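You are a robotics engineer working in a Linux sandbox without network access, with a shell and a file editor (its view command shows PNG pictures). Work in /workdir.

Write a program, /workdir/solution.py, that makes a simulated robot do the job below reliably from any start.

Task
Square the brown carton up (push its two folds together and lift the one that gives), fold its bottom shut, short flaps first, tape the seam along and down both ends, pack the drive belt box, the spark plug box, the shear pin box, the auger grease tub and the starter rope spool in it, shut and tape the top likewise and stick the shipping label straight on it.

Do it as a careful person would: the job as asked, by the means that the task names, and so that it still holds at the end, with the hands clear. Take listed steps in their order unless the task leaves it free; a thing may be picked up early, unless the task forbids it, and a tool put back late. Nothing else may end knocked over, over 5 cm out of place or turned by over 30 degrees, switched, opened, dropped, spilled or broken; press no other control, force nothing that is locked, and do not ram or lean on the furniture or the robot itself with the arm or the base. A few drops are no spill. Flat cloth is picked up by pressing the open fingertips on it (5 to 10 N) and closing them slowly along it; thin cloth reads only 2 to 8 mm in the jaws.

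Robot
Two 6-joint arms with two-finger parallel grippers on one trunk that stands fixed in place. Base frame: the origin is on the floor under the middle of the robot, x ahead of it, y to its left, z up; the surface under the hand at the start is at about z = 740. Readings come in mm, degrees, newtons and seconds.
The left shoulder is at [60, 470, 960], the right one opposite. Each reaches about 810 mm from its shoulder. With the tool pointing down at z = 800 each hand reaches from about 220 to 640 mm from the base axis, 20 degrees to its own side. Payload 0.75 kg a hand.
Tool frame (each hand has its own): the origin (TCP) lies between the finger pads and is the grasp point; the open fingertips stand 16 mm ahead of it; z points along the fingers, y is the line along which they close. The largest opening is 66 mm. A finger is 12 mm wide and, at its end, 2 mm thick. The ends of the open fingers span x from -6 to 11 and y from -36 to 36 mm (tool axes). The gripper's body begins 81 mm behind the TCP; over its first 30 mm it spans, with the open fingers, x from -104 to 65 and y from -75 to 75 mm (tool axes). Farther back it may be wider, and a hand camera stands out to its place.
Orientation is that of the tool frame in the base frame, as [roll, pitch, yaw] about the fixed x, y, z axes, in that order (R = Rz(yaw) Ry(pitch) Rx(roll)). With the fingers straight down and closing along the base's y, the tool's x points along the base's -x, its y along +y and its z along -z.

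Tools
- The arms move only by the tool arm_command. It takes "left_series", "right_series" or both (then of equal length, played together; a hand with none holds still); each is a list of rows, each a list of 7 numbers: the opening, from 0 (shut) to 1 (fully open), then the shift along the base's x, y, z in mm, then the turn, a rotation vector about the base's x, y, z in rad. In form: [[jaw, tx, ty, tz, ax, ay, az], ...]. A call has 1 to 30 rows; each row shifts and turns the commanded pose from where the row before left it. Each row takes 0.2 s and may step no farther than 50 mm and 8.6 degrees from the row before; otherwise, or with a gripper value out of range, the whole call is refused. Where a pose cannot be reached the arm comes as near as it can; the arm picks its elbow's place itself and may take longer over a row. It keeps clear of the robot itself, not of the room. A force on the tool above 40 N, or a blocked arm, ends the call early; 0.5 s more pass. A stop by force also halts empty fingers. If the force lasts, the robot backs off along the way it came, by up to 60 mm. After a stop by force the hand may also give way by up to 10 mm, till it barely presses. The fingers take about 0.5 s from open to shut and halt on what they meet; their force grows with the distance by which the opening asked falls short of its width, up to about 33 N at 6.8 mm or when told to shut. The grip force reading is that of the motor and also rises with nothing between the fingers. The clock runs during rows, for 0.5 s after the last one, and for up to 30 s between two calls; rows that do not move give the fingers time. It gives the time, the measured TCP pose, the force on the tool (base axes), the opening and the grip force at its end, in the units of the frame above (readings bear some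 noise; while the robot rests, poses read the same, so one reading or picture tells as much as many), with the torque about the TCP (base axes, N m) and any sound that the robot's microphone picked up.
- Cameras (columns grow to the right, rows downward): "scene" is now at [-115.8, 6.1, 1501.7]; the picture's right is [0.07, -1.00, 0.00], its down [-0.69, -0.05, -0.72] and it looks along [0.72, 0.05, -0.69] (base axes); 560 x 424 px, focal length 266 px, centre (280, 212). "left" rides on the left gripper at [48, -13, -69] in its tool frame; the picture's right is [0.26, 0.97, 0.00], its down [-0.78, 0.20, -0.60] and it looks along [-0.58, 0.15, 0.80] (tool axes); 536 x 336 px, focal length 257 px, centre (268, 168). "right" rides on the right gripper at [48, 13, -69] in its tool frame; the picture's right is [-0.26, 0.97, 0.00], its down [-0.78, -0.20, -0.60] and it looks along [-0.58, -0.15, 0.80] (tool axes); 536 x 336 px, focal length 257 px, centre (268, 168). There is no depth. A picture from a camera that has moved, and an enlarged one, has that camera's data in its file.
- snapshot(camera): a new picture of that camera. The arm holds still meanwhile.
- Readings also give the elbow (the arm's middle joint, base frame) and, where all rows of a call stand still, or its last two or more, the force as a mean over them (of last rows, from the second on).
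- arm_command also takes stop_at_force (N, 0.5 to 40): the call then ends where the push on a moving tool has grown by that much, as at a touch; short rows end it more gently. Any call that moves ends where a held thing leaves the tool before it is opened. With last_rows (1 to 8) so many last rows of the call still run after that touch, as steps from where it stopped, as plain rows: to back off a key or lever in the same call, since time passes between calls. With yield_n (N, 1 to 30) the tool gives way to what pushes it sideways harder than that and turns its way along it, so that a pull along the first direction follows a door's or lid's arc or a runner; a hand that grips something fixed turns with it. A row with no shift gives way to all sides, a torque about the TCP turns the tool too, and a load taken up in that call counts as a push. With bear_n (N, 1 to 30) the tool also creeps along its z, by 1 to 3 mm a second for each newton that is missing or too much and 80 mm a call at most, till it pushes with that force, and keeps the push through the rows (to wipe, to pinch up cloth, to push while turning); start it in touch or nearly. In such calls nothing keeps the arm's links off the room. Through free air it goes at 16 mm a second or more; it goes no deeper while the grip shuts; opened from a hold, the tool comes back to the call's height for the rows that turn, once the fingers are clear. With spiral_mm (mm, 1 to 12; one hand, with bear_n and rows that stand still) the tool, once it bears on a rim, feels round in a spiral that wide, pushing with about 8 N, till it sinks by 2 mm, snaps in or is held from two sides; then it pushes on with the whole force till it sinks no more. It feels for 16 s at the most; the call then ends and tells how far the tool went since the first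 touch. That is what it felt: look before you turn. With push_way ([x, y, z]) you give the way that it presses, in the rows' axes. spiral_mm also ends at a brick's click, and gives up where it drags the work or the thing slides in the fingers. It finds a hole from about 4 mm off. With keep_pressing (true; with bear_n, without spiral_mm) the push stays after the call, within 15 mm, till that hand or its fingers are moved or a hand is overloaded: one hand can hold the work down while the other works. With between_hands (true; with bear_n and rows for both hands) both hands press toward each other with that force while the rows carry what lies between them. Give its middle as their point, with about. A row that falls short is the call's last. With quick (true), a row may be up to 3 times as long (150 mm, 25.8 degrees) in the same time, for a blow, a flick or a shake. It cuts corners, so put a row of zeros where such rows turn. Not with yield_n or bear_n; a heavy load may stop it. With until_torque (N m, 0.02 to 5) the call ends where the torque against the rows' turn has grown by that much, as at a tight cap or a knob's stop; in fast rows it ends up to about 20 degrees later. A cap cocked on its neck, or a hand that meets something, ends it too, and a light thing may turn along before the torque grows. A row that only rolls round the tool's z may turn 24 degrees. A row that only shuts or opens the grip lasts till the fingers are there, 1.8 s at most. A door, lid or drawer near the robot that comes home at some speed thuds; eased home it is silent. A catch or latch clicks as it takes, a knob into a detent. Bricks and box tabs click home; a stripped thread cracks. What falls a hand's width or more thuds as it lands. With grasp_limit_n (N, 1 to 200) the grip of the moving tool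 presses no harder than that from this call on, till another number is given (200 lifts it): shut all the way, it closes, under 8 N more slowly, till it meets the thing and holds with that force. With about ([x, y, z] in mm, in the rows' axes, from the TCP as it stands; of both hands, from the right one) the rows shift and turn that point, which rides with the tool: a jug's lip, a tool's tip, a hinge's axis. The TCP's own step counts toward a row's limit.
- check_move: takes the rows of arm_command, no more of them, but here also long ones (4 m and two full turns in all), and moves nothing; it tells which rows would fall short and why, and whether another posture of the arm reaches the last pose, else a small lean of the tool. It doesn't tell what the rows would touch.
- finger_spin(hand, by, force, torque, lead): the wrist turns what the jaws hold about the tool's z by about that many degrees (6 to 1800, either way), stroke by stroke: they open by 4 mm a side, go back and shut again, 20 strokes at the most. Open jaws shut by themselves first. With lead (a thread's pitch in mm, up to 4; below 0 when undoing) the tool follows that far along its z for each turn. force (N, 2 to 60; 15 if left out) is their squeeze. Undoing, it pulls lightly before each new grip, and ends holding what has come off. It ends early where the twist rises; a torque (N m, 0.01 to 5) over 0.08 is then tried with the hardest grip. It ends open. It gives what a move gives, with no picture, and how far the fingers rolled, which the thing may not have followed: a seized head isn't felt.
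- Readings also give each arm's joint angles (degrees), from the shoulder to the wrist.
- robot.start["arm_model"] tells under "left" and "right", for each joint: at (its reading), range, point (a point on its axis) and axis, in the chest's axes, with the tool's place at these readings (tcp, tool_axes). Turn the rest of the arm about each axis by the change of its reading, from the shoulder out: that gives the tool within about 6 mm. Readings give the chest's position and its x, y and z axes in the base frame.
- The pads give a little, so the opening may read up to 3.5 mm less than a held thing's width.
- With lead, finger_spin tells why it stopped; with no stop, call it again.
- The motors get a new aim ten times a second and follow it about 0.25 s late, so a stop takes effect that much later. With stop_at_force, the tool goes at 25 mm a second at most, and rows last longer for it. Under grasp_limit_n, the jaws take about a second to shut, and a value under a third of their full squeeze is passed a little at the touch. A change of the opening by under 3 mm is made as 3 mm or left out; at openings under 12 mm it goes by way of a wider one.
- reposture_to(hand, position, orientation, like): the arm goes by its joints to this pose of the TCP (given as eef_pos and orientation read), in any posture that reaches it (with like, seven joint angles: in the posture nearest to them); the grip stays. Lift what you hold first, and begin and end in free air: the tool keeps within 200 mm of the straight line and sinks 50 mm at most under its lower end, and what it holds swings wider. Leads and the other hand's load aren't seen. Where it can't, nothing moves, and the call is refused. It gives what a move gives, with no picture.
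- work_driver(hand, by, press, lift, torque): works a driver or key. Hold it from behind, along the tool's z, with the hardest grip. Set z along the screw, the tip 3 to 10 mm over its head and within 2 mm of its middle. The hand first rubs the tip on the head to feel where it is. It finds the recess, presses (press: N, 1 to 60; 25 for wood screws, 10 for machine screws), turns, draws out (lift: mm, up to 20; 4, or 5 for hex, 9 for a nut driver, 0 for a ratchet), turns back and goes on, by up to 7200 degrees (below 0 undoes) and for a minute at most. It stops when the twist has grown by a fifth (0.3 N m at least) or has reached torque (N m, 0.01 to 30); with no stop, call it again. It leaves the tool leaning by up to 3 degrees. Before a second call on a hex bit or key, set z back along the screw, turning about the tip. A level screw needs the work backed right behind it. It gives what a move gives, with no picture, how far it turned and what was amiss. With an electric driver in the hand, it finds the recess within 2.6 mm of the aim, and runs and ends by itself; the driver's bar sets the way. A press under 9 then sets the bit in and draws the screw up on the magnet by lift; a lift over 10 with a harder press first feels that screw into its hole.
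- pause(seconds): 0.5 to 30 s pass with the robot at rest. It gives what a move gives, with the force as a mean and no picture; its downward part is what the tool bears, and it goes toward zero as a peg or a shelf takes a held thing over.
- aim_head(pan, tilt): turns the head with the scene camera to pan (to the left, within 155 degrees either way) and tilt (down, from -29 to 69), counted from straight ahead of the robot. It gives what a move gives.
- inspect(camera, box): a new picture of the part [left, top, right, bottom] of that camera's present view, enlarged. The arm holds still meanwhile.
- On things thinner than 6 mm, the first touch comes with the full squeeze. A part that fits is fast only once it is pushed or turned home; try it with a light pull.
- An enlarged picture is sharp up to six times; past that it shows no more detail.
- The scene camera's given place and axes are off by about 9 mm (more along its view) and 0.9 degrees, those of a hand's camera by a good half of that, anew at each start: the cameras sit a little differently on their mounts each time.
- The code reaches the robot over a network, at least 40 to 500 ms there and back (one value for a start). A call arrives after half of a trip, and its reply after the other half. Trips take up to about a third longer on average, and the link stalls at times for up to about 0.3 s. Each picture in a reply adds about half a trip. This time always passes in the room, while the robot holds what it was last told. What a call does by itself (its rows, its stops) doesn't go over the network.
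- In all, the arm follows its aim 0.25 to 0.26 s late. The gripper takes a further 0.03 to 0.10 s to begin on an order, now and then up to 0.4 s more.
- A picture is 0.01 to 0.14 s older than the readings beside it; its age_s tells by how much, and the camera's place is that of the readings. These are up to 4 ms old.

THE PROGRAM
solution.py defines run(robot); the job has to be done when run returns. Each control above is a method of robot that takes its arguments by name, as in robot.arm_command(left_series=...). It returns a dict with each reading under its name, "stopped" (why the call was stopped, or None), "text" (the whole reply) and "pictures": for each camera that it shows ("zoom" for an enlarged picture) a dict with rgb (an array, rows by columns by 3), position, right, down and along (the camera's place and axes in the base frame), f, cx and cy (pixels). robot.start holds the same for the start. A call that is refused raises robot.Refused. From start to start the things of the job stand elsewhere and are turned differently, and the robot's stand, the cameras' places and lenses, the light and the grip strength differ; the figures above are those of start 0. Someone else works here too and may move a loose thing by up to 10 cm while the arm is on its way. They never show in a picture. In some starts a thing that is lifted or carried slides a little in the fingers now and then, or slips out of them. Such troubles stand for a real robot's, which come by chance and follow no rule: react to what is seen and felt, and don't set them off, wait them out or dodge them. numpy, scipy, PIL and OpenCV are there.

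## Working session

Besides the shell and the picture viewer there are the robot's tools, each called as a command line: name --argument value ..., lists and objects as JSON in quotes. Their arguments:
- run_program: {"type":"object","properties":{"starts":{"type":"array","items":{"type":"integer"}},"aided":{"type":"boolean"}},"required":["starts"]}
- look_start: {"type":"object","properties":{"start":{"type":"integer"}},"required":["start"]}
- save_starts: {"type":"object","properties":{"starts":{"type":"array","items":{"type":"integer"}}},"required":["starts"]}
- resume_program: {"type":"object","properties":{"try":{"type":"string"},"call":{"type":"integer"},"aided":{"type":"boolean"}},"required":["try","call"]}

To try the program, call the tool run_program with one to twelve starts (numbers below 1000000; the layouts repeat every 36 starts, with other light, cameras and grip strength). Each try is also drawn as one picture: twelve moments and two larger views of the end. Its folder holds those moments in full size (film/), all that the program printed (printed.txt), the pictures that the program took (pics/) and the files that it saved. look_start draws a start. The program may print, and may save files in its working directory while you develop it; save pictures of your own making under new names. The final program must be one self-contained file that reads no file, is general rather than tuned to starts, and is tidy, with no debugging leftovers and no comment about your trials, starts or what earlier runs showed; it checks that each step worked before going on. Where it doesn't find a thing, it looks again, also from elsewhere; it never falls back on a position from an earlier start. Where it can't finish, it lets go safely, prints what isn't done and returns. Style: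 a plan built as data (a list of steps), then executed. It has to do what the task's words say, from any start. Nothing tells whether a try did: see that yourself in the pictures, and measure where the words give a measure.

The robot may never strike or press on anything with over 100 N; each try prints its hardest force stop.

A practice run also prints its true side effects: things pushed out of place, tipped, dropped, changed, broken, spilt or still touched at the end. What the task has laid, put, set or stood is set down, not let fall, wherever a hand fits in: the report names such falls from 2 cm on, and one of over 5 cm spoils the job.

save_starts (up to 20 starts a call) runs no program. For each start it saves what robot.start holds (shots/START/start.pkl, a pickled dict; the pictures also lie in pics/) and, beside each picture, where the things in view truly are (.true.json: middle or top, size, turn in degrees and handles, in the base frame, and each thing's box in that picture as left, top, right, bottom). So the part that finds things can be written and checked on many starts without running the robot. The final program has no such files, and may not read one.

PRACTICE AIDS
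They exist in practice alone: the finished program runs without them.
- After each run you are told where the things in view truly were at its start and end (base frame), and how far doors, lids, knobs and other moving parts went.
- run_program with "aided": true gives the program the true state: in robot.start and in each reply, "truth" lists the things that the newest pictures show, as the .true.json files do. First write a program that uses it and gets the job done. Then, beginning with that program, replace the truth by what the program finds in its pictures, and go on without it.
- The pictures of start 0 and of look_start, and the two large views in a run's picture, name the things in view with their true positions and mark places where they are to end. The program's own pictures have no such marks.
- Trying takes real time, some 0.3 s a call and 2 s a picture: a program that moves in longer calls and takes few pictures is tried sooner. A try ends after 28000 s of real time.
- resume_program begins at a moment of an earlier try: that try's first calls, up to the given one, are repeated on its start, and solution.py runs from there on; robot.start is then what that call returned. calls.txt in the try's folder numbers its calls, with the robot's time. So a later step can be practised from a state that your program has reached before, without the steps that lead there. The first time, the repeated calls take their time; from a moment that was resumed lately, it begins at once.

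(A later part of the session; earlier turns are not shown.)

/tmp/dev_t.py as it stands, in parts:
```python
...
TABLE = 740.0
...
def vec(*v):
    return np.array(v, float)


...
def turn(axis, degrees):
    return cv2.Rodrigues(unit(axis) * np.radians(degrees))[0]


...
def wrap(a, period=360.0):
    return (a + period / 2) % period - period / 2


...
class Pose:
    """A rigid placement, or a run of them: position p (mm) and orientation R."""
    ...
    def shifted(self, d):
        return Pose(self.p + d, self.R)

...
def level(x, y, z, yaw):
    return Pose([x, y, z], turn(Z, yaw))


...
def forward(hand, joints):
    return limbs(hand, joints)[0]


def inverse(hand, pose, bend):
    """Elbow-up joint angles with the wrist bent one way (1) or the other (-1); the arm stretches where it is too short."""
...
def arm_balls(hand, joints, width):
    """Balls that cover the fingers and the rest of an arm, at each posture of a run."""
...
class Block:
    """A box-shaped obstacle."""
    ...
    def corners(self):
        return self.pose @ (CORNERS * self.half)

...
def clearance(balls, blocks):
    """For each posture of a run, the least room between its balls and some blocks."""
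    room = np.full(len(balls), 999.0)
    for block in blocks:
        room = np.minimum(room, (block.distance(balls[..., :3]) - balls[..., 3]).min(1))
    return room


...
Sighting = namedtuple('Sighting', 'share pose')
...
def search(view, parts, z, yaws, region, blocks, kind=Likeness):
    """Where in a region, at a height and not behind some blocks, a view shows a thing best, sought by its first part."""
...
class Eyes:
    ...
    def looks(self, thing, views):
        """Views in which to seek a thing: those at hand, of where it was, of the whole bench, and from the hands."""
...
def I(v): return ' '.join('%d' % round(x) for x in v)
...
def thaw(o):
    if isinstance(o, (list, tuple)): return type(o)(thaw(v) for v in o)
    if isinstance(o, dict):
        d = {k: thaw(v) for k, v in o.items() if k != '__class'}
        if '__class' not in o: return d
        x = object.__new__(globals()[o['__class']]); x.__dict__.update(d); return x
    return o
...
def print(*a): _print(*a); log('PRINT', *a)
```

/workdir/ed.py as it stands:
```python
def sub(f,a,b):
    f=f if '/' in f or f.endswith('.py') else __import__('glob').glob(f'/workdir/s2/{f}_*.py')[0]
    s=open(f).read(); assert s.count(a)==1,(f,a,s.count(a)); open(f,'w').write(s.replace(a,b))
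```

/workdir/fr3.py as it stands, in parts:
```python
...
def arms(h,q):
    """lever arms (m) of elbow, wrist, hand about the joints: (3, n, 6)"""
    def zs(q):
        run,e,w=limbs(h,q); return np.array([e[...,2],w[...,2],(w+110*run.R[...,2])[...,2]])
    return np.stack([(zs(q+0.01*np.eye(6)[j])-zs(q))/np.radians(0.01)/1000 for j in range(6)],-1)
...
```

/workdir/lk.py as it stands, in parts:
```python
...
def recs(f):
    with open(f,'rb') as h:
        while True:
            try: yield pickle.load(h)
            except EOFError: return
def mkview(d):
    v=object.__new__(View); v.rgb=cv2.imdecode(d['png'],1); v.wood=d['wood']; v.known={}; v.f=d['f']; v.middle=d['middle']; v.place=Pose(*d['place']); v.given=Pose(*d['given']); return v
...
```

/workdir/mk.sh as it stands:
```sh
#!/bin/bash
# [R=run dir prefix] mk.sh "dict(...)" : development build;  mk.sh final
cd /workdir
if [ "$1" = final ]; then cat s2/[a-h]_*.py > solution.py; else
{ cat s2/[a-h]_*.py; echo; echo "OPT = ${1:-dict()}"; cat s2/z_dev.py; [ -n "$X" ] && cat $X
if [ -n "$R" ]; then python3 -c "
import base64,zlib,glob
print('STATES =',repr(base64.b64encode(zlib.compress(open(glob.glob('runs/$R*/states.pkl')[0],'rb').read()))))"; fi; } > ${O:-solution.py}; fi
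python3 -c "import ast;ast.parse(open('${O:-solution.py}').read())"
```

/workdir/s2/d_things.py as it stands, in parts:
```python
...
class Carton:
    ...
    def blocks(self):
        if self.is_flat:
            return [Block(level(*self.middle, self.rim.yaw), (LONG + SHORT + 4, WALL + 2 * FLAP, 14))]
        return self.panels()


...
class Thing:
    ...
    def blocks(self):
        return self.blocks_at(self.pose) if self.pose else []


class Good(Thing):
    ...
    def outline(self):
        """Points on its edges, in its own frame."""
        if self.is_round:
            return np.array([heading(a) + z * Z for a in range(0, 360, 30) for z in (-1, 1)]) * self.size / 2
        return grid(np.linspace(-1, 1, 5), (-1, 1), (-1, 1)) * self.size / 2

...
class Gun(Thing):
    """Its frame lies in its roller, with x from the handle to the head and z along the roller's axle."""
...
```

run_program --starts '[18,25,4,15]' --aided true

```text
start 18: the program ran to its end; ended at 144 s after 102 calls; force stops 4, the hardest at 69 N; side effects: none; picture: runs/102_start18/film.png
truly, at the start (base frame, mm): brown carton middle [431.0, -11.0, 742.0], turned -82.0 degrees; drive belt box middle [271.0, 302.0, 753.0], turned 99.0 degrees; brown carton inside top [387.0, -18.0, 818.0], turned -82.0 degrees; spark plug box middle [483.0, 262.0, 752.0], turned -173.0 degrees; shear pin box middle [218.0, 47.0, 754.0], turned 82.0 degrees; auger grease tub middle [596.0, -55.0, 758.0], turned 33.0 degrees; starter rope spool middle [365.0, 240.0, 755.0], turned 125.0 degrees; shipping label middle [567.0, -380.0, 815.0], turned -88.0 degrees; brown carton back bottom flap middle [365.0, -172.0, 751.0], turned to 0.0 degrees (shut 90.0, open 0.0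); brown carton back wall middle [453.0, -160.0, 751.0], turned to 178.0 degrees (shut 90.0, open 0.0); brown carton front bottom flap middle [343.0, -24.0, 742.0], turned to 0.0 degrees (shut 90.0, open 0.0); brown carton left bottom flap middle [342.0, 11.0, 748.0], turned to 0.0 degrees (shut 90.0, open 0.0); brown carton left wall middle [426.0, 23.0, 748.0], turned to 2.0 degrees (shut 90.0, open 0.0); brown carton back top flap middle [541.0, -147.0, 751.0], turned to 0.0 degrees (shut 90.0, open 0.0); brown carton front top flap middle [519.0, 2.0, 742.0], turned to 0.0 degrees (shut 90.0, open 0.0); brown carton left top flap middle [510.0, 36.0, 748.0], turned to 0.0 degrees (shut 90.0, open 0.0)
truly, at the end (base frame, mm): drive belt box middle [271.0, 302.0, 753.0], turned 99.0 degrees; brown carton inside top [387.0, -18.0, 818.0], turned -82.0 degrees; spark plug box middle [483.0, 262.0, 752.0], turned -173.0 degrees; shear pin box middle [218.0, 47.0, 754.0], turned 82.0 degrees; auger grease tub middle [596.0, -55.0, 758.0], turned 33.0 degrees; starter rope spool middle [365.0, 240.0, 755.0], turned 125.0 degrees; shipping label middle [567.0, -380.0, 815.0], turned -88.0 degrees; red tape gun middle [440.0, -435.0, 769.0], turned 160.0 degrees; label feeder middle [593.0, -379.0, 777.0], turned -88.0 degrees; brown carton right bottom flap middle [374.0, -207.0, 744.0], turned to -0.0 degrees (shut 90.0, open 0.0); brown carton back bottom flap middle [365.0, -172.0, 751.0], turned to 0.0 degrees (shut 90.0, open 0.0); brown carton right wall middle [458.0, -195.0, 744.0], turned to 2.0 degrees (shut 90.0, open 0.0); brown carton back wall middle [453.0, -160.0, 751.0], turned to 178.0 degrees (shut 90.0, open 0.0)
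truly, parts that move: brown carton back bottom flap turns from 90 (shut) to 0 (open) degrees: 0 at the start, 0 to 0 on the way, 0 at the end; brown carton back wall turns from 90 (shut) to 0 (open) degrees: 178 at the start, 178 to 178 on the way, 178 at the end; brown carton front bottom flap turns from 90 (shut) to 0 (open) degrees: 0 at the start, 0 to 0 on the way, 0 at the end; brown carton left bottom flap turns from 90 (shut) to 0 (open) degrees: 0 at the start, 0 to 0 on the way, 0 at the end; brown carton left wall turns from 90 (shut) to 0 (open) degrees: 2 at the start, 2 to 2 on the way, 2 at the end; brown carton back top flap turns from 90 (shut) to 0 (open) degrees: 0 at the start, 0 to 0 on the way, 0 at the end; brown carton front top flap turns from 90 (shut) to 0 (open) degrees: 0 at the start, 0 to 0 on the way, 0 at the end; brown carton left top flap turns from 90 (shut) to 0 (open) degrees: 0 at the start, 0 to 0 on the way, 0 at the end
FELL 0 ('441 -435 769 161', [0.0, 0.0, 1.0]) {'centre': [440.0, -435.0, 769.0], 'yaw': 160.0, 'tilt': 0, 'handles': [[534.0, -450.0, 769.0]]}
READY True ('441 -435 769 161', [0.0, 0.0, 1.0]) {'centre': [440.0, -435.0, 769.0], 'yaw': 160.0, 'tilt': 0, 'handles': [[534.0, -450.0, 769.0]]}
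Trouble as I take the tape gun: a move ended early: stopped in row 6 (right hand): the force on the tool passed its limit at 47 N (the readings are from after the stop); the commanded pose is now the measured one.
Trouble as I take the tape gun: a move ended early: stopped in row 6 (right hand): the force on the tool passed its limit at 69 N (the readings are from after the stop); the commanded pose is now the measured one.
Trouble as I take the tape gun: a move ended early: stopped in row 6 (right hand): the force on the tool passed its limit at 54 N (the readings are from after the stop); the commanded pose is now the measured one.
Trouble as I take the tape gun: a move ended early: stopped in row 6 (right hand): the force on the tool passed its limit at 54 N (the readings are from after the stop); the commanded pose is now the measured one.
TAKE FAILED

start 25: the program ran to its end; ended at 211 s after 123 calls; force stops 0; side effects: none; picture: runs/102_start25/film.png
truly, at the start (base frame, mm): drive belt box middle [506.0, 413.0, 753.0], turned -163.0 degrees; brown carton inside top [280.0, 125.0, 818.0], turned -64.0 degrees; spark plug box middle [354.0, 330.0, 752.0], turned -163.0 degrees; shear pin box middle [258.0, 322.0, 754.0], turned -16.0 degrees; auger grease tub middle [530.0, 243.0, 758.0], turned -173.0 degrees; starter rope spool middle [373.0, 468.0, 755.0], turned -52.0 degrees; shipping label middle [581.0, -237.0, 815.0], turned -72.0 degrees; brown carton back bottom flap middle [305.0, -29.0, 751.0], turned to 0.0 degrees (shut 90.0, open 0.0); brown carton back wall middle [385.0, 9.0, 751.0], turned to 178.0 degrees (shut 90.0, open 0.0); brown carton front bottom flap middle [240.0, 106.0, 742.0], turned to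 0.0 degrees (shut 90.0, open 0.0); brown carton left bottom flap middle [228.0, 139.0, 748.0], turned to 0.0 degrees (shut 90.0, open 0.0); brown carton left wall middle [305.0, 176.0, 748.0], turned to 2.0 degrees (shut 90.0, open 0.0); brown carton back top flap middle [465.0, 48.0, 751.0], turned to 0.0 degrees (shut 90.0, open 0.0); brown carton front top flap middle [400.0, 183.0, 742.0], turned to 0.0 degrees (shut 90.0, open 0.0); brown carton left top flap middle [381.0, 213.0, 748.0], turned to 0.0 degrees (shut 90.0, open 0.0); label feeder middle [605.0, -229.0, 777.0], turned -72.0 degrees
truly, at the end (base frame, mm): drive belt box middle [506.0, 413.0, 753.0], turned -163.0 degrees; brown carton inside top [280.0, 125.0, 818.0], turned -64.0 degrees; spark plug box middle [354.0, 330.0, 752.0], turned -163.0 degrees; shear pin box middle [258.0, 322.0, 754.0], turned -16.0 degrees; auger grease tub middle [530.0, 243.0, 758.0], turned -173.0 degrees; starter rope spool middle [373.0, 468.0, 755.0], turned -52.0 degrees; shipping label middle [581.0, -237.0, 815.0], turned -72.0 degrees; red tape gun middle [375.0, -449.0, 789.0], turned 3.0 degrees; brown carton left top flap middle [381.0, 213.0, 748.0], turned to 0.0 degrees (shut 90.0, open 0.0); brown carton left wall middle [305.0, 176.0, 748.0], turned to 2.0 degrees (shut 90.0, open 0.0); brown carton front top flap middle [400.0, 183.0, 742.0], turned to 0.0 degrees (shut 90.0, open 0.0); label feeder middle [605.0, -229.0, 777.0], turned -72.0 degrees; brown carton left bottom flap middle [228.0, 139.0, 748.0], turned to 0.0 degrees (shut 90.0, open 0.0)
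truly, parts that move: brown carton back bottom flap turns from 90 (shut) to 0 (open) degrees: 0 at the start, 0 to 0 on the way, 0 at the end; brown carton back wall turns from 90 (shut) to 0 (open) degrees: 178 at the start, 178 to 178 on the way, 178 at the end; brown carton front bottom flap turns from 90 (shut) to 0 (open) degrees: 0 at the start, 0 to 0 on the way, 0 at the end; brown carton left bottom flap turns from 90 (shut) to 0 (open) degrees: 0 at the start, 0 to 0 on the way, 0 at the end; brown carton left wall turns from 90 (shut) to 0 (open) degrees: 2 at the start, 2 to 2 on the way, 2 at the end; brown carton back top flap turns from 90 (shut) to 0 (open) degrees: 0 at the start, 0 to 0 on the way, 0 at the end; brown carton front top flap turns from 90 (shut) to 0 (open) degrees: 0 at the start, 0 to 0 on the way, 0 at the end; brown carton left top flap turns from 90 (shut) to 0 (open) degrees: 0 at the start, 0 to 0 on the way, 0 at the end
FELL 0 ('493 -510 769 125', [0.0, 0.0, 1.0]) {'centre': [492.0, -506.0, 769.0], 'yaw': 127.0, 'tilt': 0, 'handles': [[562.0, -570.0, 769.0]]}
READY True ('493 -510 769 125', [0.0, 0.0, 1.0]) {'centre': [492.0, -506.0, 769.0], 'yaw': 127.0, 'tilt': 0, 'handles': [[562.0, -570.0, 769.0]]}
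FELL 1 ('341 -505 790 15', [0.36, -0.93, 0.0]) {'centre': [331.0, -495.0, 799.0], 'yaw': 4.0, 'tilt': 90, 'handles': [[236.0, -503.0, 803.0]]}
READY False ('375 -455 790 0', [0.36, -0.93, 0.0]) {'centre': [375.0, -449.0, 789.0], 'yaw': 3.0, 'tilt': 90, 'handles': [[281.0, -453.0, 772.0]]}

start 4: the program ran to its end; ended at 425 s after 255 calls; force stops 0; side effects: none; picture: runs/102_start4/film.png
truly, at the start (base frame, mm): drive belt box middle [598.0, 80.0, 753.0], turned 106.0 degrees; brown carton inside top [260.0, -76.0, 818.0], turned -90.0 degrees; spark plug box middle [296.0, 106.0, 752.0], turned 86.0 degrees; shear pin box middle [365.0, 388.0, 754.0], turned 153.0 degrees; auger grease tub middle [277.0, 198.0, 758.0], turned -98.0 degrees; starter rope spool middle [487.0, 181.0, 755.0], turned -157.0 degrees; shipping label middle [609.0, -373.0, 815.0], turned -105.0 degrees; brown carton left wall middle [304.0, -41.0, 748.0], turned to 2.0 degrees (shut 90.0, open 0.0); brown carton front top flap middle [393.0, -76.0, 742.0], turned to 0.0 degrees (shut 90.0, open 0.0); brown carton left top flap middle [389.0, -41.0, 748.0], turned to 0.0 degrees (shut 90.0, open 0.0); brown carton back wall middle [305.0, -226.0, 751.0], turned to 178.0 degrees (shut 90.0, open 0.0); brown carton back top flap middle [394.0, -226.0, 751.0], turned to 0.0 degrees (shut 90.0, open 0.0); brown carton left bottom flap middle [219.0, -41.0, 748.0], turned to 0.0 degrees (shut 90.0, open 0.0); brown carton back bottom flap middle [216.0, -226.0, 751.0], turned to 0.0 degrees (shut 90.0, open 0.0); red tape gun middle [374.0, -477.0, 769.0], turned 1.0 degrees
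truly, at the end (base frame, mm): drive belt box middle [598.0, 80.0, 753.0], turned 106.0 degrees; brown carton inside top [257.0, -32.0, 834.0], turned -96.0 degrees; spark plug box middle [293.0, 120.0, 752.0], turned 81.0 degrees; shear pin box middle [365.0, 388.0, 754.0], turned 153.0 degrees; auger grease tub middle [277.0, 198.0, 758.0], turned -98.0 degrees; starter rope spool middle [487.0, 181.0, 755.0], turned -157.0 degrees; shipping label middle [609.0, -373.0, 815.0], turned -105.0 degrees; red tape gun middle [379.0, -474.0, 769.0], turned 4.0 degrees; brown carton back top flap middle [374.0, -190.0, 754.0], turned to 0.5 degrees (shut 90.0, open 0.0); label feeder middle [634.0, -380.0, 777.0], turned -105.0 degrees; brown carton back wall middle [286.0, -180.0, 754.0], turned to 178.0 degrees (shut 90.0, open 0.0); brown carton back bottom flap middle [198.0, -171.0, 754.0], turned to 0.4 degrees (shut 90.0, open 0.0)
truly, parts that move: brown carton left wall turns from 90 (shut) to 0 (open) degrees: 2 at the start, 2 to 2 on the way, 2 at the end; brown carton front top flap turns from 90 (shut) to 0 (open) degrees: 0 at the start, -0.2 to 0 on the way, -0.2 at the end; brown carton left top flap turns from 90 (shut) to 0 (open) degrees: 0 at the start, 0 to 0.5 on the way, 0.5 at the end; brown carton back wall turns from 90 (shut) to 0 (open) degrees: 178 at the start, 178 to 178 on the way, 178 at the end; brown carton back top flap turns from 90 (shut) to 0 (open) degrees: 0 at the start, 0 to 0.5 on the way, 0.5 at the end; brown carton left bottom flap turns from 90 (shut) to 0 (open) degrees: 0 at the start, 0 to 0 on the way, 0 at the end; brown carton back bottom flap turns from 90 (shut) to 0 (open) degrees: 0 at the start, 0 to 0.4 on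 the way, 0.4 at the end; brown carton front bottom flap turns from 90 (shut) to 0 (open) degrees: 0 at the start, -0.4 to 0.1 on the way, -0.4 at the end
FELL 0 ('373 -538 767 150', [0.0, 0.0, -1.0]) {'centre': [372.0, -537.0, 767.0], 'yaw': 148.0, 'tilt': 176, 'handles': [[443.0, -601.0, 761.0]]}
READY True ('403 -475 769 4', [0.0, 0.0, 1.0]) {'centre': [403.0, -475.0, 769.0], 'yaw': 4.0, 'tilt': 0, 'handles': [[311.0, -499.0, 769.0]]}
FELL 1 ('397 -364 780 150', [0.0, 0.0, 1.0]) {'centre': [402.0, -369.0, 772.0], 'yaw': 150.0, 'tilt': 4, 'handles': [[491.0, -401.0, 770.0]]}
READY True ('397 -364 780 150', [0.0, 0.0, 1.0]) {'centre': [402.0, -369.0, 772.0], 'yaw': 150.0, 'tilt': 4, 'handles': [[491.0, -401.0, 770.0]]}
FELL 2 ('518 -474 769 125', [0.0, 0.0, 1.0]) {'centre': [516.0, -476.0, 769.0], 'yaw': 126.0, 'tilt': 0, 'handles': [[585.0, -542.0, 769.0]]}
READY True ('518 -474 769 125', [0.0, 0.0, 1.0]) {'centre': [516.0, -476.0, 769.0], 'yaw': 126.0, 'tilt': 0, 'handles': [[585.0, -542.0, 769.0]]}
FELL 3 ('436 -565 790 166', [0.36, -0.93, 0.0]) {'centre': [436.0, -568.0, 789.0], 'yaw': 167.0, 'tilt': 90, 'handles': [[527.0, -589.0, 772.0]]}
Trouble as I see that the tape gun lies ready: a move ended early: out of reach.
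READY True ('372 -495 769 12', [0.0, 0.0, 1.0]) {'centre': [372.0, -496.0, 769.0], 'yaw': 11.0, 'tilt': 0, 'handles': [[283.0, -531.0, 769.0]]}
FELL 4 ('359 -340 780 176', [0.0, 0.0, 1.0]) {'centre': [364.0, -345.0, 772.0], 'yaw': 174.0, 'tilt': 8, 'handles': [[459.0, -338.0, 774.0]]}
READY True ('359 -340 780 176', [0.0, 0.0, 1.0]) {'centre': [364.0, -345.0, 772.0], 'yaw': 174.0, 'tilt': 8, 'handles': [[459.0, -338.0, 774.0]]}
FELL 5 ('403 -379 769 94', [0.0, 0.0, 1.0]) {'centre': [400.0, -377.0, 772.0], 'yaw': 98.0, 'tilt': 4, 'handles': [[430.0, -467.0, 765.0]]}
READY True ('403 -379 769 94', [0.0, 0.0, 1.0]) {'centre': [400.0, -377.0, 772.0], 'yaw': 98.0, 'tilt': 4, 'handles': [[430.0, -467.0, 765.0]]}
BACK True ('379 -474 769 2', [0.0, 0.0, 1.0]) {'centre': [379.0, -474.0, 769.0], 'yaw': 4.0, 'tilt': 0, 'handles': [[287.0, -498.0, 769.0]]}

start 15: the program ran to its end; ended at 221 s after 128 calls; force stops 2, the hardest at 40 N; side effects: none; picture: runs/102_start15/film.png
truly, at the start (base frame, mm): brown carton middle [380.0, -81.0, 742.0], turned -105.0 degrees; drive belt box middle [580.0, -104.0, 753.0], turned 99.0 degrees; brown carton inside top [337.0, -69.0, 818.0], turned -105.0 degrees; spark plug box middle [290.0, 197.0, 752.0], turned -141.0 degrees; shear pin box middle [264.0, 106.0, 754.0], turned -53.0 degrees; auger grease tub middle [417.0, 126.0, 758.0], turned 57.0 degrees; starter rope spool middle [516.0, 88.0, 755.0], turned 66.0 degrees; shipping label middle [587.0, -446.0, 815.0], turned -110.0 degrees; brown carton back wall middle [341.0, -226.0, 751.0], turned to 178.0 degrees (shut 90.0, open 0.0); brown carton back top flap middle [427.0, -248.0, 751.0], turned to 0.0 degrees (shut 90.0, open 0.0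); brown carton back bottom flap middle [255.0, -203.0, 751.0], turned to 0.0 degrees (shut 90.0, open 0.0); brown carton front top flap middle [466.0, -103.0, 742.0], turned to 0.0 degrees (shut 90.0, open 0.0); brown carton left wall middle [389.0, -47.0, 748.0], turned to 2.0 degrees (shut 90.0, open 0.0); red tape gun middle [365.0, -426.0, 769.0], turned 9.0 degrees; brown carton left bottom flap middle [307.0, -25.0, 748.0], turned to 0.0 degrees (shut 90.0, open 0.0); brown carton front bottom flap middle [294.0, -58.0, 742.0], turned to 0.0 degrees (shut 90.0, open 0.0)
truly, at the end (base frame, mm): drive belt box middle [580.0, -104.0, 753.0], turned 99.0 degrees; brown carton inside top [336.0, -67.0, 818.0], turned -104.0 degrees; spark plug box middle [290.0, 197.0, 752.0], turned -141.0 degrees; shear pin box middle [264.0, 106.0, 754.0], turned -53.0 degrees; auger grease tub middle [417.0, 126.0, 758.0], turned 57.0 degrees; starter rope spool middle [516.0, 88.0, 755.0], turned 66.0 degrees; shipping label middle [587.0, -446.0, 815.0], turned -110.0 degrees; brown carton right top flap middle [415.0, -279.0, 744.0], turned to -0.0 degrees (shut 90.0, open 0.0); red tape gun middle [444.0, -670.0, 767.0], turned -177.0 degrees; brown carton back top flap middle [428.0, -246.0, 751.0], turned to 0.0 degrees (shut 90.0, open 0.0); brown carton back wall middle [342.0, -224.0, 751.0], turned to 178.0 degrees (shut 90.0, open 0.0); label feeder middle [611.0, -455.0, 777.0], turned -110.0 degrees; brown carton back bottom flap middle [256.0, -201.0, 751.0], turned to 0.0 degrees (shut 90.0, open 0.0)
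truly, parts that move: brown carton back wall turns from 90 (shut) to 0 (open) degrees: 178 at the start, 178 to 178 on the way, 178 at the end; brown carton back top flap turns from 90 (shut) to 0 (open) degrees: 0 at the start, 0 to 0 on the way, 0 at the end; brown carton back bottom flap turns from 90 (shut) to 0 (open) degrees: 0 at the start, 0 to 0 on the way, 0 at the end; brown carton front top flap turns from 90 (shut) to 0 (open) degrees: 0 at the start, 0 to 0 on the way, 0 at the end; brown carton left wall turns from 90 (shut) to 0 (open) degrees: 2 at the start, 2 to 2 on the way, 2 at the end; brown carton left bottom flap turns from 90 (shut) to 0 (open) degrees: 0 at the start, 0 to 0 on the way, 0 at the end; brown carton front bottom flap turns from 90 (shut) to 0 (open) degrees: 0 at the start, 0 to 0 on the way, 0 at the end; brown carton right bottom flap turns from 90 (shut) to 0 (open) degrees: -0 at the start, -0 to -0 on the way, -0 at the end
FELL 0 ('417 -664 790 180', [0.36, -0.93, 0.0]) {'centre': [429.0, -673.0, 767.0], 'yaw': -171.0, 'tilt': 176, 'handles': [[524.0, -676.0, 761.0]]}
Trouble as I see that the tape gun lies ready: a move ended early: stopped in row 1 (right hand): the force on the tool passed its limit at 40 N (the readings are from after the stop); the commanded pose is now the measured one.
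Trouble as I see that the tape gun lies ready: a move ended early: out of reach.
Trouble as I see that the tape gun lies ready: a move ended early: stopped in row 1 (right hand): the force on the tool passed its limit at 40 N (the readings are from after the stop); the commanded pose is now the measured one.
Trouble as I see that the tape gun lies ready: the jaws have missed the handle.
Trouble as I see that the tape gun lies ready: the jaws have missed the handle.
READY False ('443 -670 767 -171', [0.0, 0.0, -1.0]) {'centre': [444.0, -670.0, 767.0], 'yaw': -177.0, 'tilt': 176, 'handles': [[538.0, -683.0, 761.0]]}
```

```bash
cd /workdir; for s in 18 25; do echo "=== $s"; sed -n '/FELL 0/,$p' runs/102_start$s/log.txt | sed 's/ || .*//' | cut -c1-170 | head -$([ $s = 18 ] && echo 24 || echo 75); done
```

```text
=== 18
PRINT FELL 0 ('441 -435 769 161', [0.0, 0.0, 1.0]) {'centre': [440.0, -435.0, 769.0], 'yaw': 160.0, 'tilt': 0, 'handles': [[534.0, -450.0, 769.0]]}
PRINT READY True ('441 -435 769 161', [0.0, 0.0, 1.0]) {'centre': [440.0, -435.0, 769.0], 'yaw': 160.0, 'tilt': 0, 'handles': [[534.0, -450.0, 769.0]]}
   find #63 0.2s  q 0.90 tape gun 323 -341 769 161 err -1 -2 0 1 
  #64 |r 499 -437 832 e 1 -1 -1 F -5 0 1 w50
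   check_place #65 0.1s  Gun tape gun 323 -341 769 161 err -1 -2 0 1
   !! clock: 110.0 stopped in row 6 (right hand): the force on the tool passed its limit at 47 N (the readings are from after the stop); the commanded pose is now the mea
  #66 |r 500 -437 795 e 1 0 42 F -2 -2 8 w50
PRINT Trouble as I take the tape gun: a move ended early: stopped in row 6 (right hand): the force on the tool passed its limit at 47 N (the readings are from after the s
  #67 |r 497 -438 886 e -2 -1 0 F 0 1 -4 w50
  #68 |r 356 -443 1022 e 0 1 -2 F 4 0 2 w50
   find_carton #69 0.3s  q 0.59 441 -85 746 m98 t2 up0.00 fl [0. 0. 0. 0.] | expected 441 -85 746 m98 t2 up0.00 fl [0. 0. 0. 0.] | true 442 -85 746 m98 t2 up0.00 fl [nan 
   find #72 0.4s  q -1.00 -0.58 0.88 tape gun 323 -341 769 161 err -1 -2 0 1 
   find #72 0.2s  q 0.35 -1.00 1.02 label 567 -380 815 2 err 0 0 0 0 
   find #72 0.1s  q 0.95 0.32 -1.00 drive belt box 269 302 753 98 err -2 0 0 0 
   find #72 0.1s  q 0.74 0.75 -1.00 spark plug box 480 263 752 8 err -3 1 0 1 
   find #72 0.0s  q -1.00 0.43 -1.00 shear pin box 215 47 754 82 err -3 0 0 0 
   find #72 0.1s  q -1.00 0.69 -1.00 auger grease tub 593 -55 758 0 err -3 0 0 0 
   find #72 0.1s  q 0.92 0.92 -1.00 starter rope spool 360 239 755 0 err -5 -1 0 0 
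   find #73 0.2s  q 0.90 tape gun 324 -341 769 161 err -1 -2 0 1 
  #74 |r 498 -437 836 e 0 0 3 F -6 0 1 w50
   check_place #75 0.1s  Gun tape gun 324 -341 769 161 err -1 -2 0 1
   !! clock: 119.9 stopped in row 6 (right hand): the force on the tool passed its limit at 69 N (the readings are from after the stop); the commanded pose is now the mea
  #76 |r 500 -438 796 e 2 -1 43 F -4 0 5 w50
PRINT Trouble as I take the tape gun: a move ended early: stopped in row 6 (right hand): the force on the tool passed its limit at 69 N (the readings are from after the s
=== 25
PRINT FELL 0 ('493 -510 769 125', [0.0, 0.0, 1.0]) {'centre': [492.0, -506.0, 769.0], 'yaw': 127.0, 'tilt': 0, 'handles': [[562.0, -570.0, 769.0]]}
PRINT READY True ('493 -510 769 125', [0.0, 0.0, 1.0]) {'centre': [492.0, -506.0, 769.0], 'yaw': 127.0, 'tilt': 0, 'handles': [[562.0, -570.0, 769.0]]}
   find #63 0.3s  q 0.92 tape gun 450 -366 769 126 err 3 -3 0 -1 
  #64 |r 541 -543 834 e 2 2 1 F -6 1 2 w50 
   check_place #65 0.1s  Gun tape gun 450 -366 769 126 err 3 -3 0 -1
  #66 |r 535 -544 750 e -4 0 -3 F 2 0 2 w50 
  #67 |r 539 -545 753 e 0 0 0 F -6 1 1 w50 
  #68 |r 540 -545 753 e 1 0 0 F -7 2 1 w22 
  #70 |r 483 -468 917 e 1 0 -1 F 5 -1 -4 w22 
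  #72 |r 487 -469 999 e 4 -1 2 F 0 0 -7 w22 
  #73 |r 356 -442 1024 e -1 2 0 F 6 0 -1 w22 
   find_gun_in_hand #74 0.2s  [-204.    33.5   -9.4] droop 61 roller err 4 0 2
  #75 |r 426 -504 1086 e 0 -2 3 F 1 -1 -7 w22 
  #76 |r 427 -504 1093 e 0 0 7 F 2 -1 -1 w30 thud
  #78 |r 427 -503 1094 e 1 1 0 F 2 1 0 w0 
  #79 |r 403 -498 1168 e -3 1 -10 F -4 0 -3 w0 
  #80 |r 356 -444 1024 e 0 0 0 F 0 0 3 w0 
   find_carton #81 0.3s  q 0.54 358 73 746 m115 t2 up0.00 fl [0. 0. 0. 0.] | expected 358 73 746 m115 t2 up0.00 fl [0. 0. 0. 0.] | true 353 77 746 m116 t2 up0.00 fl [ 0. 
   find #84 1.0s  q -0.04 -0.04 0.80 tape gun 451 -475 888 15 err -24 60 89 11 
   find #84 0.3s  q -1.00 1.01 1.00 label 582 -242 815 17 err 1 -5 0 -1 
   find #84 0.0s  q 0.91 -1.00 -1.00 drive belt box 514 409 753 17 err 8 -4 0 0 
   find #84 0.0s  q 0.76 -1.00 -1.00 spark plug box 362 327 752 18 err 8 -3 0 1 
   find #84 0.0s  q 0.90 -1.00 -1.00 shear pin box 264 320 754 162 err 6 -2 0 -2 
   find #84 0.1s  q 0.71 0.72 -1.00 auger grease tub 535 237 758 0 err 5 -6 0 0 
   find #84 0.1s  q 0.89 -1.00 -1.00 starter rope spool 378 462 755 0 err 5 -6 0 0 
PRINT FELL 1 ('341 -505 790 15', [0.36, -0.93, 0.0]) {'centre': [331.0, -495.0, 799.0], 'yaw': 4.0, 'tilt': 90, 'handles': [[236.0, -503.0, 803.0]]}
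   find #85 0.6s  q 0.80 tape gun 447 -475 888 15 err -29 61 89 11 
>> tip_gun_over ('337 -504 790 15', [0.36, -0.93, 0.0]) {'centre': [331.0, -495.0, 799.0], 'yaw': 4.0, 'tilt': 90, 'handles': [[236.0, -503.0, 803.0]]}
  #86 |r 360 -451 895 e -1 1 0 F 1 -1 2 w0
  #87 |r 361 -451 825 e 1 0 0 F 1 1 2 w0 
  #88 |r 382 -519 825 e 3 0 0 F -5 2 3 w0
  #89 |r 380 -519 893 e 1 0 -1 F 0 0 -4 w0 
  #90 |r 356 -444 1023 e -1 0 -1 F 1 0 -3 w0 
   find #91 0.6s  q 0.83 tape gun 450 -602 888 -29 err -1 39 99 -4 
   find #92 0.6s  q 0.83 tape gun 452 -603 888 -29 err 1 38 99 -4 
>> tip_gun_over ('351 -548 790 -29', [0.36, -0.93, 0.0]) {'centre': [344.0, -535.0, 789.0], 'yaw': -25.0, 'tilt': 90, 'handles': [[260.0, -495.0, 772.0]]}
  #93 |r 361 -601 897 e -2 4 2 F 0 0 2 w0 
  #94 |r 363 -607 895 e 1 -2 0 F -5 2 1 w0 
  #95 |r 361 -605 825 e -1 0 0 F -1 0 3 w0 
  #96 |r 397 -546 824 e 1 -2 0 F -5 0 1 w0 
  #97 |r 394 -543 894 e -2 1 -1 F 1 0 -3 w0 
  #98 |r 359 -446 1025 e 3 -2 1 F 1 0 -2 w0 
   find #99 0.7s  q 0.86 tape gun 475 -525 888 -11 err -21 39 99 -4 
   find #100 0.6s  q 0.88 tape gun 476 -523 888 -10 err -20 42 99 -2 
>> tip_gun_over ('364 -502 790 -10', [0.36, -0.93, 0.0]) {'centre': [363.0, -495.0, 789.0], 'yaw': -8.0, 'tilt': 90, 'handles': [[271.0, -481.0, 772.0]]}
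  #101 |r 389 -551 892 e -3 2 -2 F 1 0 3 w0 
  #102 |r 393 -554 896 e 1 -1 2 F -4 3 0 w0 
  #103 |r 391 -552 825 e -1 2 0 F 1 0 2 w0 
  #104 |r 405 -487 825 e 0 -2 0 F -2 -2 -2 w0
  #105 |r 407 -484 894 e 2 1 0 F 1 0 -3 w0
  #106 |r 357 -444 1022 e 0 0 -2 F 1 0 -2 w0 
   find #107 0.5s  q 0.88 tape gun 486 -449 888 2 err -29 35 99 -2 
   find #108 0.6s  q 0.88 tape gun 484 -449 888 2 err -30 35 99 -3 
>> tip_gun_over ('370 -453 790 2', [0.36, -0.93, 0.0]) {'centre': [369.0, -446.0, 789.0], 'yaw': 5.0, 'tilt': 90, 'handles': [[276.0, -453.0, 772.0]]}
  #109 |r 402 -405 898 e -4 2 3 F 0 0 2 w0
  #110 |r 407 -407 894 e 2 0 -1 F -4 -2 0 w0 
  #111 |r 404 -407 825 e -1 0 0 F 0 1 2 w0 
  #112 |r 408 -477 824 e 1 0 -1 F 6 2 -2 w0
  #113 |r 409 -477 894 e 1 0 -1 F 1 0 -4 w0 
  #114 |r 356 -446 1024 e 0 -2 0 F 0 -1 -3 w0
   find #115 1.0s  q 0.87 tape gun 480 -528 888 -12 err -20 41 99 -3 
   find #116 0.4s  q 0.88 tape gun 480 -527 888 -11 err -20 42 99 -2 
>> tip_gun_over ('369 -504 790 -11', [0.36, -0.93, 0.0]) {'centre': [368.0, -497.0, 789.0], 'yaw': -9.0, 'tilt': 90, 'handles': [[276.0, -482.0, 772.0]]}
  #117 |r 395 -554 897 e -1 2 3 F 0 0 2 w0 
  #118 |r 395 -556 894 e 0 0 -1 F -1 1 1 w0 
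  #119 |r 396 -555 825 e 0 0 1 F 0 -1 3 w0 
  #120 |r 410 -490 825 e 1 -3 1 F -4 -1 -1 w0
  #121 |r 411 -486 893 e 1 1 -2 F 0 -1 -3 w0
  #122 |r 355 -445 1026 e -1 -1 1 F 0 -1 -4 w0 
   find #123 0.4s  q 0.89 tape gun 489 -454 888 0 err -30 38 99 -2 
PRINT READY False ('375 -455 790 0', [0.36, -0.93, 0.0]) {'centre': [375.0, -449.0, 789.0], 'yaw': 3.0, 'tilt': 90, 'handles': [[281.0, -453.0, 772.0]]}
end #123 t211 real 313
```

```bash
cd /workdir && echo "=== 15"; sed -n '/== 1 /,$p' runs/102_start15/log.txt | sed 's/ || .*//' | cut -c1-170 | sed -n '14,110p' | grep -v find_carton | grep -v 'find #.* \(drive\|spark\|shear\|auger\|starter\|label\)'; echo === 4;  sed -n '/FELL 0/,/READY/p;/FELL 3/,/READY/p' runs/102_start4/log.txt | sed 's/ || .*//' | cut -c1-170 | grep -v find_carton | grep -v 'find #.* \(drive\|spark\|shear\|auger\|starter\|label\)'
```

```text
=== 15
  #47 |r 310 -452 754 e 0 0 1 F 1 1 2 w50 
  #48 |r 310 -453 753 e 0 -1 -1 F 1 0 9 w23 
  #50 |r 402 -422 919 e 2 0 2 F -5 -2 -5 w22
  #52 |r 400 -423 996 e -1 -1 -2 F 0 0 -7 w22
  #53 |r 357 -443 1024 e 0 1 0 F 5 1 -2 w22
   find_gun_in_hand #54 0.2s  [-202.5   33.5   -9.4] droop 55 roller err 1 -2 -3
  #55 |r 356 -444 1025 e -1 -1 1 F 4 0 0 w30 
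  #57 |r 355 -445 1027 e -1 0 1 F 5 0 2 w0 
  #58 |l 357 442 1029 e 1 -2 4 F -4 1 -3 w66 
   find #62 1.0s  q 0.22 -0.46 0.79 tape gun 303 -664 888 180 err 22 -19 121 -9 
PRINT FELL 0 ('417 -664 790 180', [0.36, -0.93, 0.0]) {'centre': [429.0, -673.0, 767.0], 'yaw': -171.0, 'tilt': 176, 'handles': [[524.0, -676.0, 761.0]]}
   find #63 0.6s  q 0.80 tape gun 302 -758 767 -165 err 21 -113 0 6 
>> lay_gun_down ('426 -673 767 -165', [0.0, 0.0, -1.0]) {'centre': [429.0, -673.0, 767.0], 'yaw': -171.0, 'tilt': 176, 'handles': [[524.0, -676.0, 761.0]]}
  #64 |r 551 -655 821 e 1 2 0 F -7 3 1 w50
  #65 |r 556 -663 772 e 5 -6 21 F -10 4 22 w49 
   !! clock: 114.2 stopped in row 1 (right hand): the force on the tool passed its limit at 40 N (the readings are from after the stop); the commanded pose is now the mea
  #66 |r 560 -665 774 e 4 -3 2 F -1 0 3 w0 
PRINT Trouble as I see that the tape gun lies ready: a move ended early: stopped in row 1 (right hand): the force on the tool passed its limit at 40 N (the readings are f
  #67 |r 557 -663 859 e -1 1 -4 F 0 0 -2 w0 
  #68 |r 355 -445 1023 e -1 -1 -1 F 4 0 0 w0
   find #72 1.0s  q 0.22 -0.48 0.80 tape gun 310 -660 888 178 err 24 -18 121 -10 
   find #73 0.8s  q 0.82 tape gun 304 -753 767 -167 err 18 -111 0 5 
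>> lay_gun_down ('430 -672 767 -167', [0.0, 0.0, -1.0]) {'centre': [433.0, -672.0, 767.0], 'yaw': -172.0, 'tilt': 176, 'handles': [[528.0, -677.0, 761.0]]}
  #74 |r 555 -662 823 e 0 -1 2 F -7 2 1 w50
  #75 |r 562 -662 772 e 7 -2 21 F -7 2 21 w50 
  #76 |r 565 -662 773 e 3 0 1 F -2 0 22 w0 
   !! clock: 135.4 None
  #77 |r 565 -662 774 e 0 1 1 F 2 -1 -1 w50 
PRINT Trouble as I see that the tape gun lies ready: a move ended early: out of reach.
  #78 |r 548 -657 828 e -16 5 -36 F 2 -2 -2 w50 
  #79 |r 355 -441 1022 e -1 3 -2 F 5 0 1 w50
   find #83 1.3s  q 0.22 -0.48 0.78 tape gun 304 -749 767 -170 err 13 -117 0 6 
   find #84 0.7s  q 0.80 tape gun 302 -747 767 -170 err 11 -115 0 6 
>> lay_gun_down ('432 -672 767 -170', [0.0, 0.0, -1.0]) {'centre': [435.0, -672.0, 767.0], 'yaw': -176.0, 'tilt': 176, 'handles': [[530.0, -682.0, 761.0]]}
  #85 |r 559 -669 823 e 1 -2 2 F -7 3 0 w50
  #86 |r 564 -669 772 e 7 -2 21 F -3 1 22 w50 
   !! clock: 154.3 stopped in row 1 (right hand): the force on the tool passed its limit at 40 N (the readings are from after the stop); the commanded pose is now the mea
  #87 |r 566 -671 774 e 2 -1 2 F 1 0 4 w4 
PRINT Trouble as I see that the tape gun lies ready: a move ended early: stopped in row 1 (right hand): the force on the tool passed its limit at 40 N (the readings are f
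  #88 |r 566 -671 774 e 0 -1 0 F 0 0 -1 w30 
  #89 |r 564 -669 858 e -1 1 -6 F 0 0 -2 w30 
  #90 |r 355 -444 1024 e -1 0 0 F 5 1 2 w30
   find #96 0.9s  q 0.22 -0.48 0.79 tape gun 309 -744 767 -169 err 14 -114 0 6 
   find #97 0.7s  q 0.81 tape gun 306 -743 767 -170 err 12 -113 0 6 
>> lay_gun_down ('436 -668 767 -170', [0.0, 0.0, -1.0]) {'centre': [440.0, -668.0, 767.0], 'yaw': -175.0, 'tilt': 176, 'handles': [[535.0, -677.0, 761.0]]}
  #98 |r 562 -664 823 e 1 -2 2 F -8 2 0 w50
  #99 |r 560 -660 818 e -1 1 -3 F 9 -3 -1 w50 
  #100 |r 564 -662 823 e 2 0 2 F 0 0 -3 w50 
  #101 |r 561 -662 822 e -1 0 1 F 0 0 1 w50 
  #102 |r 568 -666 772 e 6 -4 21 F -3 1 21 w50 
  #103 |r 570 -667 773 e 3 -1 1 F -3 0 18 w0 
  #104 |r 571 -663 772 e 1 4 -1 F 1 0 20 w50 
PRINT Trouble as I see that the tape gun lies ready: the jaws have missed the handle.
  #105 |r 559 -658 840 e -10 5 -22 F 0 0 -3 w50 
  #106 |r 355 -446 1023 e -2 -2 -1 F 5 1 0 w50
   find #112 1.6s  q 0.22 -0.48 0.78 tape gun 312 -745 767 -169 err 13 -114 0 6 
   find #113 0.4s  q 0.81 tape gun 311 -743 767 -170 err 12 -112 0 5 
>> lay_gun_down ('441 -669 767 -170', [0.0, 0.0, -1.0]) {'centre': [444.0, -669.0, 767.0], 'yaw': -175.0, 'tilt': 176, 'handles': [[538.0, -679.0, 761.0]]}
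  #114 |r 566 -666 824 e -1 -2 3 F -8 2 0 w50
  #115 |r 567 -662 818 e 0 2 -3 F 3 -1 2 w50 
  #116 |r 567 -665 822 e 0 -1 1 F -1 1 -3 w50 
  #117 |r 574 -667 772 e 7 -3 21 F -3 0 20 w50 
=== 4
PRINT FELL 0 ('373 -538 767 150', [0.0, 0.0, -1.0]) {'centre': [372.0, -537.0, 767.0], 'yaw': 148.0, 'tilt': 176, 'handles': [[443.0, -601.0, 761.0]]}
   find #64 0.7s  q 0.86 tape gun 225 -511 767 150 err -53 -92 0 2 
>> lay_gun_down ('373 -538 767 150', [0.0, 0.0, -1.0]) {'centre': [372.0, -537.0, 767.0], 'yaw': 148.0, 'tilt': 176, 'handles': [[443.0, -601.0, 761.0]]}
  #65 |r 475 -617 821 e 2 -2 0 F -6 2 1 w50
  #66 |r 472 -615 819 e -1 0 -2 F 5 -3 -2 w50 
  #67 |r 470 -613 752 e -2 2 1 F 1 0 2 w50 
  #68 |r 473 -616 752 e 1 0 1 F -5 2 2 w50 
  #69 |r 473 -616 751 e 0 0 0 F -5 2 1 w22 
  #72 |r 233 -476 1043 e 1 0 1 F -3 1 -8 w22
  #74 |r 618 -478 1048 e 1 -4 0 F -7 0 -6 w22
  #75 |r 376 -490 915 e 1 3 1 F 7 1 -1 w22
  #76 |r 292 -499 758 e 2 1 3 F -13 2 31 w22
  #77 |r 289 -498 752 e -3 0 -6 F -3 -1 3 w50 
  #78 |r 287 -501 824 e -3 -1 -1 F 0 1 -4 w50
  #79 |r 358 -444 1025 e 2 0 1 F 2 0 -2 w50
   find #80 0.4s  q 0.96 tape gun 547 -516 769 4 err -1 -1 0 0 
PRINT READY True ('403 -475 769 4', [0.0, 0.0, 1.0]) {'centre': [403.0, -475.0, 769.0], 'yaw': 4.0, 'tilt': 0, 'handles': [[311.0, -499.0, 769.0]]}
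PRINT FELL 3 ('436 -565 790 166', [0.36, -0.93, 0.0]) {'centre': [436.0, -568.0, 789.0], 'yaw': 167.0, 'tilt': 90, 'handles': [[527.0, -589.0, 772.0]]}
   find #153 0.6s  q 0.82 tape gun 327 -540 888 166 err 17 -53 99 0 
>> tip_gun_over ('437 -566 790 166', [0.36, -0.93, 0.0]) {'centre': [436.0, -568.0, 789.0], 'yaw': 167.0, 'tilt': 90, 'handles': [[527.0, -589.0, 772.0]]}
  #154 |r 391 -599 893 e 0 2 -2 F 0 0 1 w0
  #155 |r 392 -604 827 e 0 -3 2 F 2 0 2 w0
  #156 |r 407 -535 823 e 0 -2 -1 F 4 -3 0 w0
  #157 |r 409 -531 894 e 1 3 0 F 0 1 -4 w0 
  #158 |r 357 -446 1025 e 0 -2 1 F 1 0 -3 w0 
   find #159 0.4s  q 0.84 tape gun 350 -471 888 153 err 3 -57 99 0 
   find #160 0.4s  q 0.84 tape gun 350 -471 888 153 err 3 -57 99 0 
>> tip_gun_over ('451 -523 790 153', [0.36, -0.93, 0.0]) {'centre': [450.0, -523.0, 789.0], 'yaw': 153.0, 'tilt': 90, 'handles': [[533.0, -566.0, 772.0]]}
  #161 |r 395 -543 893 e -3 4 -2 F 1 0 2 w0 
  #162 |r 399 -547 896 e 1 -1 1 F -4 2 -1 w0 
  #163 |r 399 -546 826 e 1 0 2 F 1 -1 3 w0 
  #164 |r 431 -483 825 e 1 1 0 F -4 2 4 w0 
  #165 |r 429 -485 893 e -1 -1 -2 F 0 0 -3 w0 
  #166 |r 356 -444 1025 e -1 0 1 F 1 0 -2 w0 
   find #167 0.2s  q 0.90 tape gun 457 -297 769 128 err 1 2 0 0 
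   find #168 0.2s  q 0.92 tape gun 458 -298 769 128 err 1 2 0 0 
>> lay_gun_down ('506 -440 769 128', [0.0, 0.0, 1.0]) {'centre': [504.0, -442.0, 769.0], 'yaw': 128.0, 'tilt': 0, 'handles': [[575.0, -505.0, 769.0]]}
  #169 |r 598 -525 824 e 1 2 1 F -8 0 0 w50
  #170 |r 595 -528 752 e -2 -1 -1 F 2 -1 1 w50 
  #171 |r 598 -526 754 e 1 0 1 F -7 0 2 w50 
  #172 |r 598 -526 754 e 0 0 0 F -6 0 3 w22 
  #175 |r 424 -310 1044 e 0 -1 0 F 0 0 -6 w22
  #177 |r 574 -474 1044 e -2 0 -4 F -1 0 -3 w22
  #178 |r 341 -494 919 e 6 -1 6 F 6 0 -1 w22
   !! clock: 298.1 None
  #179 |r 264 -499 811 e 13 1 56 F 2 0 2 w22 
  #180 |r 264 -499 811 e 0 0 0 F 0 1 -4 w50 
PRINT Trouble as I see that the tape gun lies ready: a move ended early: out of reach.
  #181 |r 255 -499 895 e -4 1 -6 F 0 0 -4 w50 
  #182 |r 357 -445 1026 e 1 -1 2 F -4 -1 -2 w50 
   find #188 0.6s  q 0.16 0.18 0.93 tape gun 521 -514 769 12 err 0 4 0 2 
PRINT READY True ('372 -495 769 12', [0.0, 0.0, 1.0]) {'centre': [372.0, -496.0, 769.0], 'yaw': 11.0, 'tilt': 0, 'handles': [[283.0, -531.0, 769.0]]}
```

```bash
cd /workdir && python3 - <<'EOF'
from ed import sub
sub('d',"""    # After a fall it may lie with its side plate up or stand on either edge, and that plate may hide much of the rest.
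    falls = [Pose(z * Z, turn(Y, pitch) @ turn(X, roll)) for z, pitch, roll in ((27, 0, 180), (148, -21, -90), (12, -7, 90))]
""","""    # After a fall it may lie with its side plate up or stand on the rim of its roll, and that plate may hide much of the rest.
    falls = [Pose(36 * Z, turn(Y, -3.7) @ turn(X, 180)), Pose(148 * Z, turn(Y, -21.4) @ turn(X, -90))]
""")
EOF
cat > gv3.py <<'EOF'
from lk import *
import sys,glob
field=Block(level(450,0,TABLE,0),(640,1560,600))
tiles=[];seen=set()
for f in sorted(glob.glob(f'runs/{sys.argv[1]}_*/looks.pkl')):
  for r in recs(f):
    if r['kind']=='find' and r['args'][0]==('thing','Gun'):
        d=r['views'][0]; t=d['truth'].get('red tape gun')
        if not t or t['tilt']<20: continue
        key=(f,round(t['centre'][0]/15),round(t['centre'][1]/15))
        if key in seen: continue
        seen.add(key); v=mkview(d); out=[search(v,Gun.parts,Gun.z,Gun.yaws,field,[])]
        for tilt in Gun.falls:
            sh,p=search(v,[(tilt@a,c) for a,c in Gun.shielded],TABLE,Gun.yaws,field,[],Shielded); out.append(Sighting(sh,p and p@tilt))
        k=int(np.argmax([o.share for o in out])); P=out[k].pose; im=v.rgb.copy()
        print(f[5:16],d['n'],t['tilt'],I(t['centre']),[round(float(o.share),2) for o in out],'centre',I(P@vec(-141.5,50.5,0)-t['centre']),'handle',I(P@vec(-234.5,33.5,0)-t['handles'][0]),'yaw',round(wrap(P.yaw-t['yaw'])))
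        for a,c in Gun.shielded: cv2.polylines(im,[np.int32(v.outline(P@a))],True,(0,0,255),1)
        tiles.append(cv2.resize(im,(420,318)))
tiles=tiles[:12]; tiles+=[0*tiles[0]]*(-len(tiles)%4)
cv2.imwrite('/tmp/a.png',np.vstack([np.hstack(tiles[i:i+4]) for i in range(0,len(tiles),4)])[...,::-1])
EOF
python3 gv3.py 102; python3 - <<'EOF'
from lk import *
r=[r for r in recs('runs/102_start18/looks.pkl') if r['kind']=='check_place'][1]
b=thaw(r['before']); arms=thaw(r['arms']); q=np.delete(r['reply']['right_joint angles'],2)+arms['right'].offset
P=forward('right',q); print(P.p,P.R.round(2)); F=b['feeder']
for dz in (0,40,60,70,80):
    qq=inverse('right',P.shifted(-dz*Z),1); f,bo=arm_balls('right',qq,50); print(dz,clearance(f,F.blocks()),clearance(bo,F.blocks()),clearance(bo,b['gun'].blocks()),clearance(f,b['gun'].blocks()[1:]))
print(F.blocks()[0].corners()[::2,:2])
EOF
```

```text
102_start15 63 176 429 -673 767 [0.11, 0.87, 0.44] centre -4 0 0 handle -5 3 0 yaw 1
102_start15 113 176 444 -669 767 [0.11, 0.88, 0.45] centre -6 2 0 handle -6 0 0 yaw -2
102_start25 85 90 331 -495 799 [0.49, 0.62, 0.81] centre 11 -11 -10 handle 16 -27 -32 yaw 11
102_start25 91 90 344 -535 789 [0.26, 0.42, 0.82] centre 5 -12 0 handle 7 -8 -1 yaw -4
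102_start25 99 90 363 -495 789 [0.39, 0.5, 0.87] centre 0 -2 0 handle 0 -5 -1 yaw 1
102_start25 107 90 369 -446 789 [0.5, 0.52, 0.88] centre 2 -8 0 handle 2 -5 -1 yaw -2
102_start25 115 90 368 -497 789 [0.42, 0.48, 0.87] centre 1 -9 0 handle 2 -6 -1 yaw -2
102_start4/ 64 176 372 -537 767 [-0.06, 0.88, 0.3] centre -1 -1 0 handle 0 2 0 yaw 2
102_start4/ 153 90 436 -568 789 [-0.4, 0.0, 0.82] centre 1 1 0 handle 0 0 -1 yaw -1
102_start4/ 159 90 450 -523 789 [-0.1, 0.14, 0.85] centre 2 0 0 handle 1 0 -1 yaw 0
[ 499.4 -437.4  847.7] [[-1.   0.1 -0. ]
 [ 0.1  1.   0. ]
 [ 0.   0.  -1. ]]
0 [33.6] [115.5] [117.2] [36.]
40 [16.] [75.9] [77.2] [0.3]
60 [7.4] [55.9] [57.2] [-6.9]
70 [5.3] [45.9] [47.2] [-6.9]
80 [0.1] [35.9] [37.2] [-14.1]
[[ 536.3 -441.2]
 [ 531.1 -321.3]
 [ 654.2 -436.1]
 [ 648.9 -316.2]]
```

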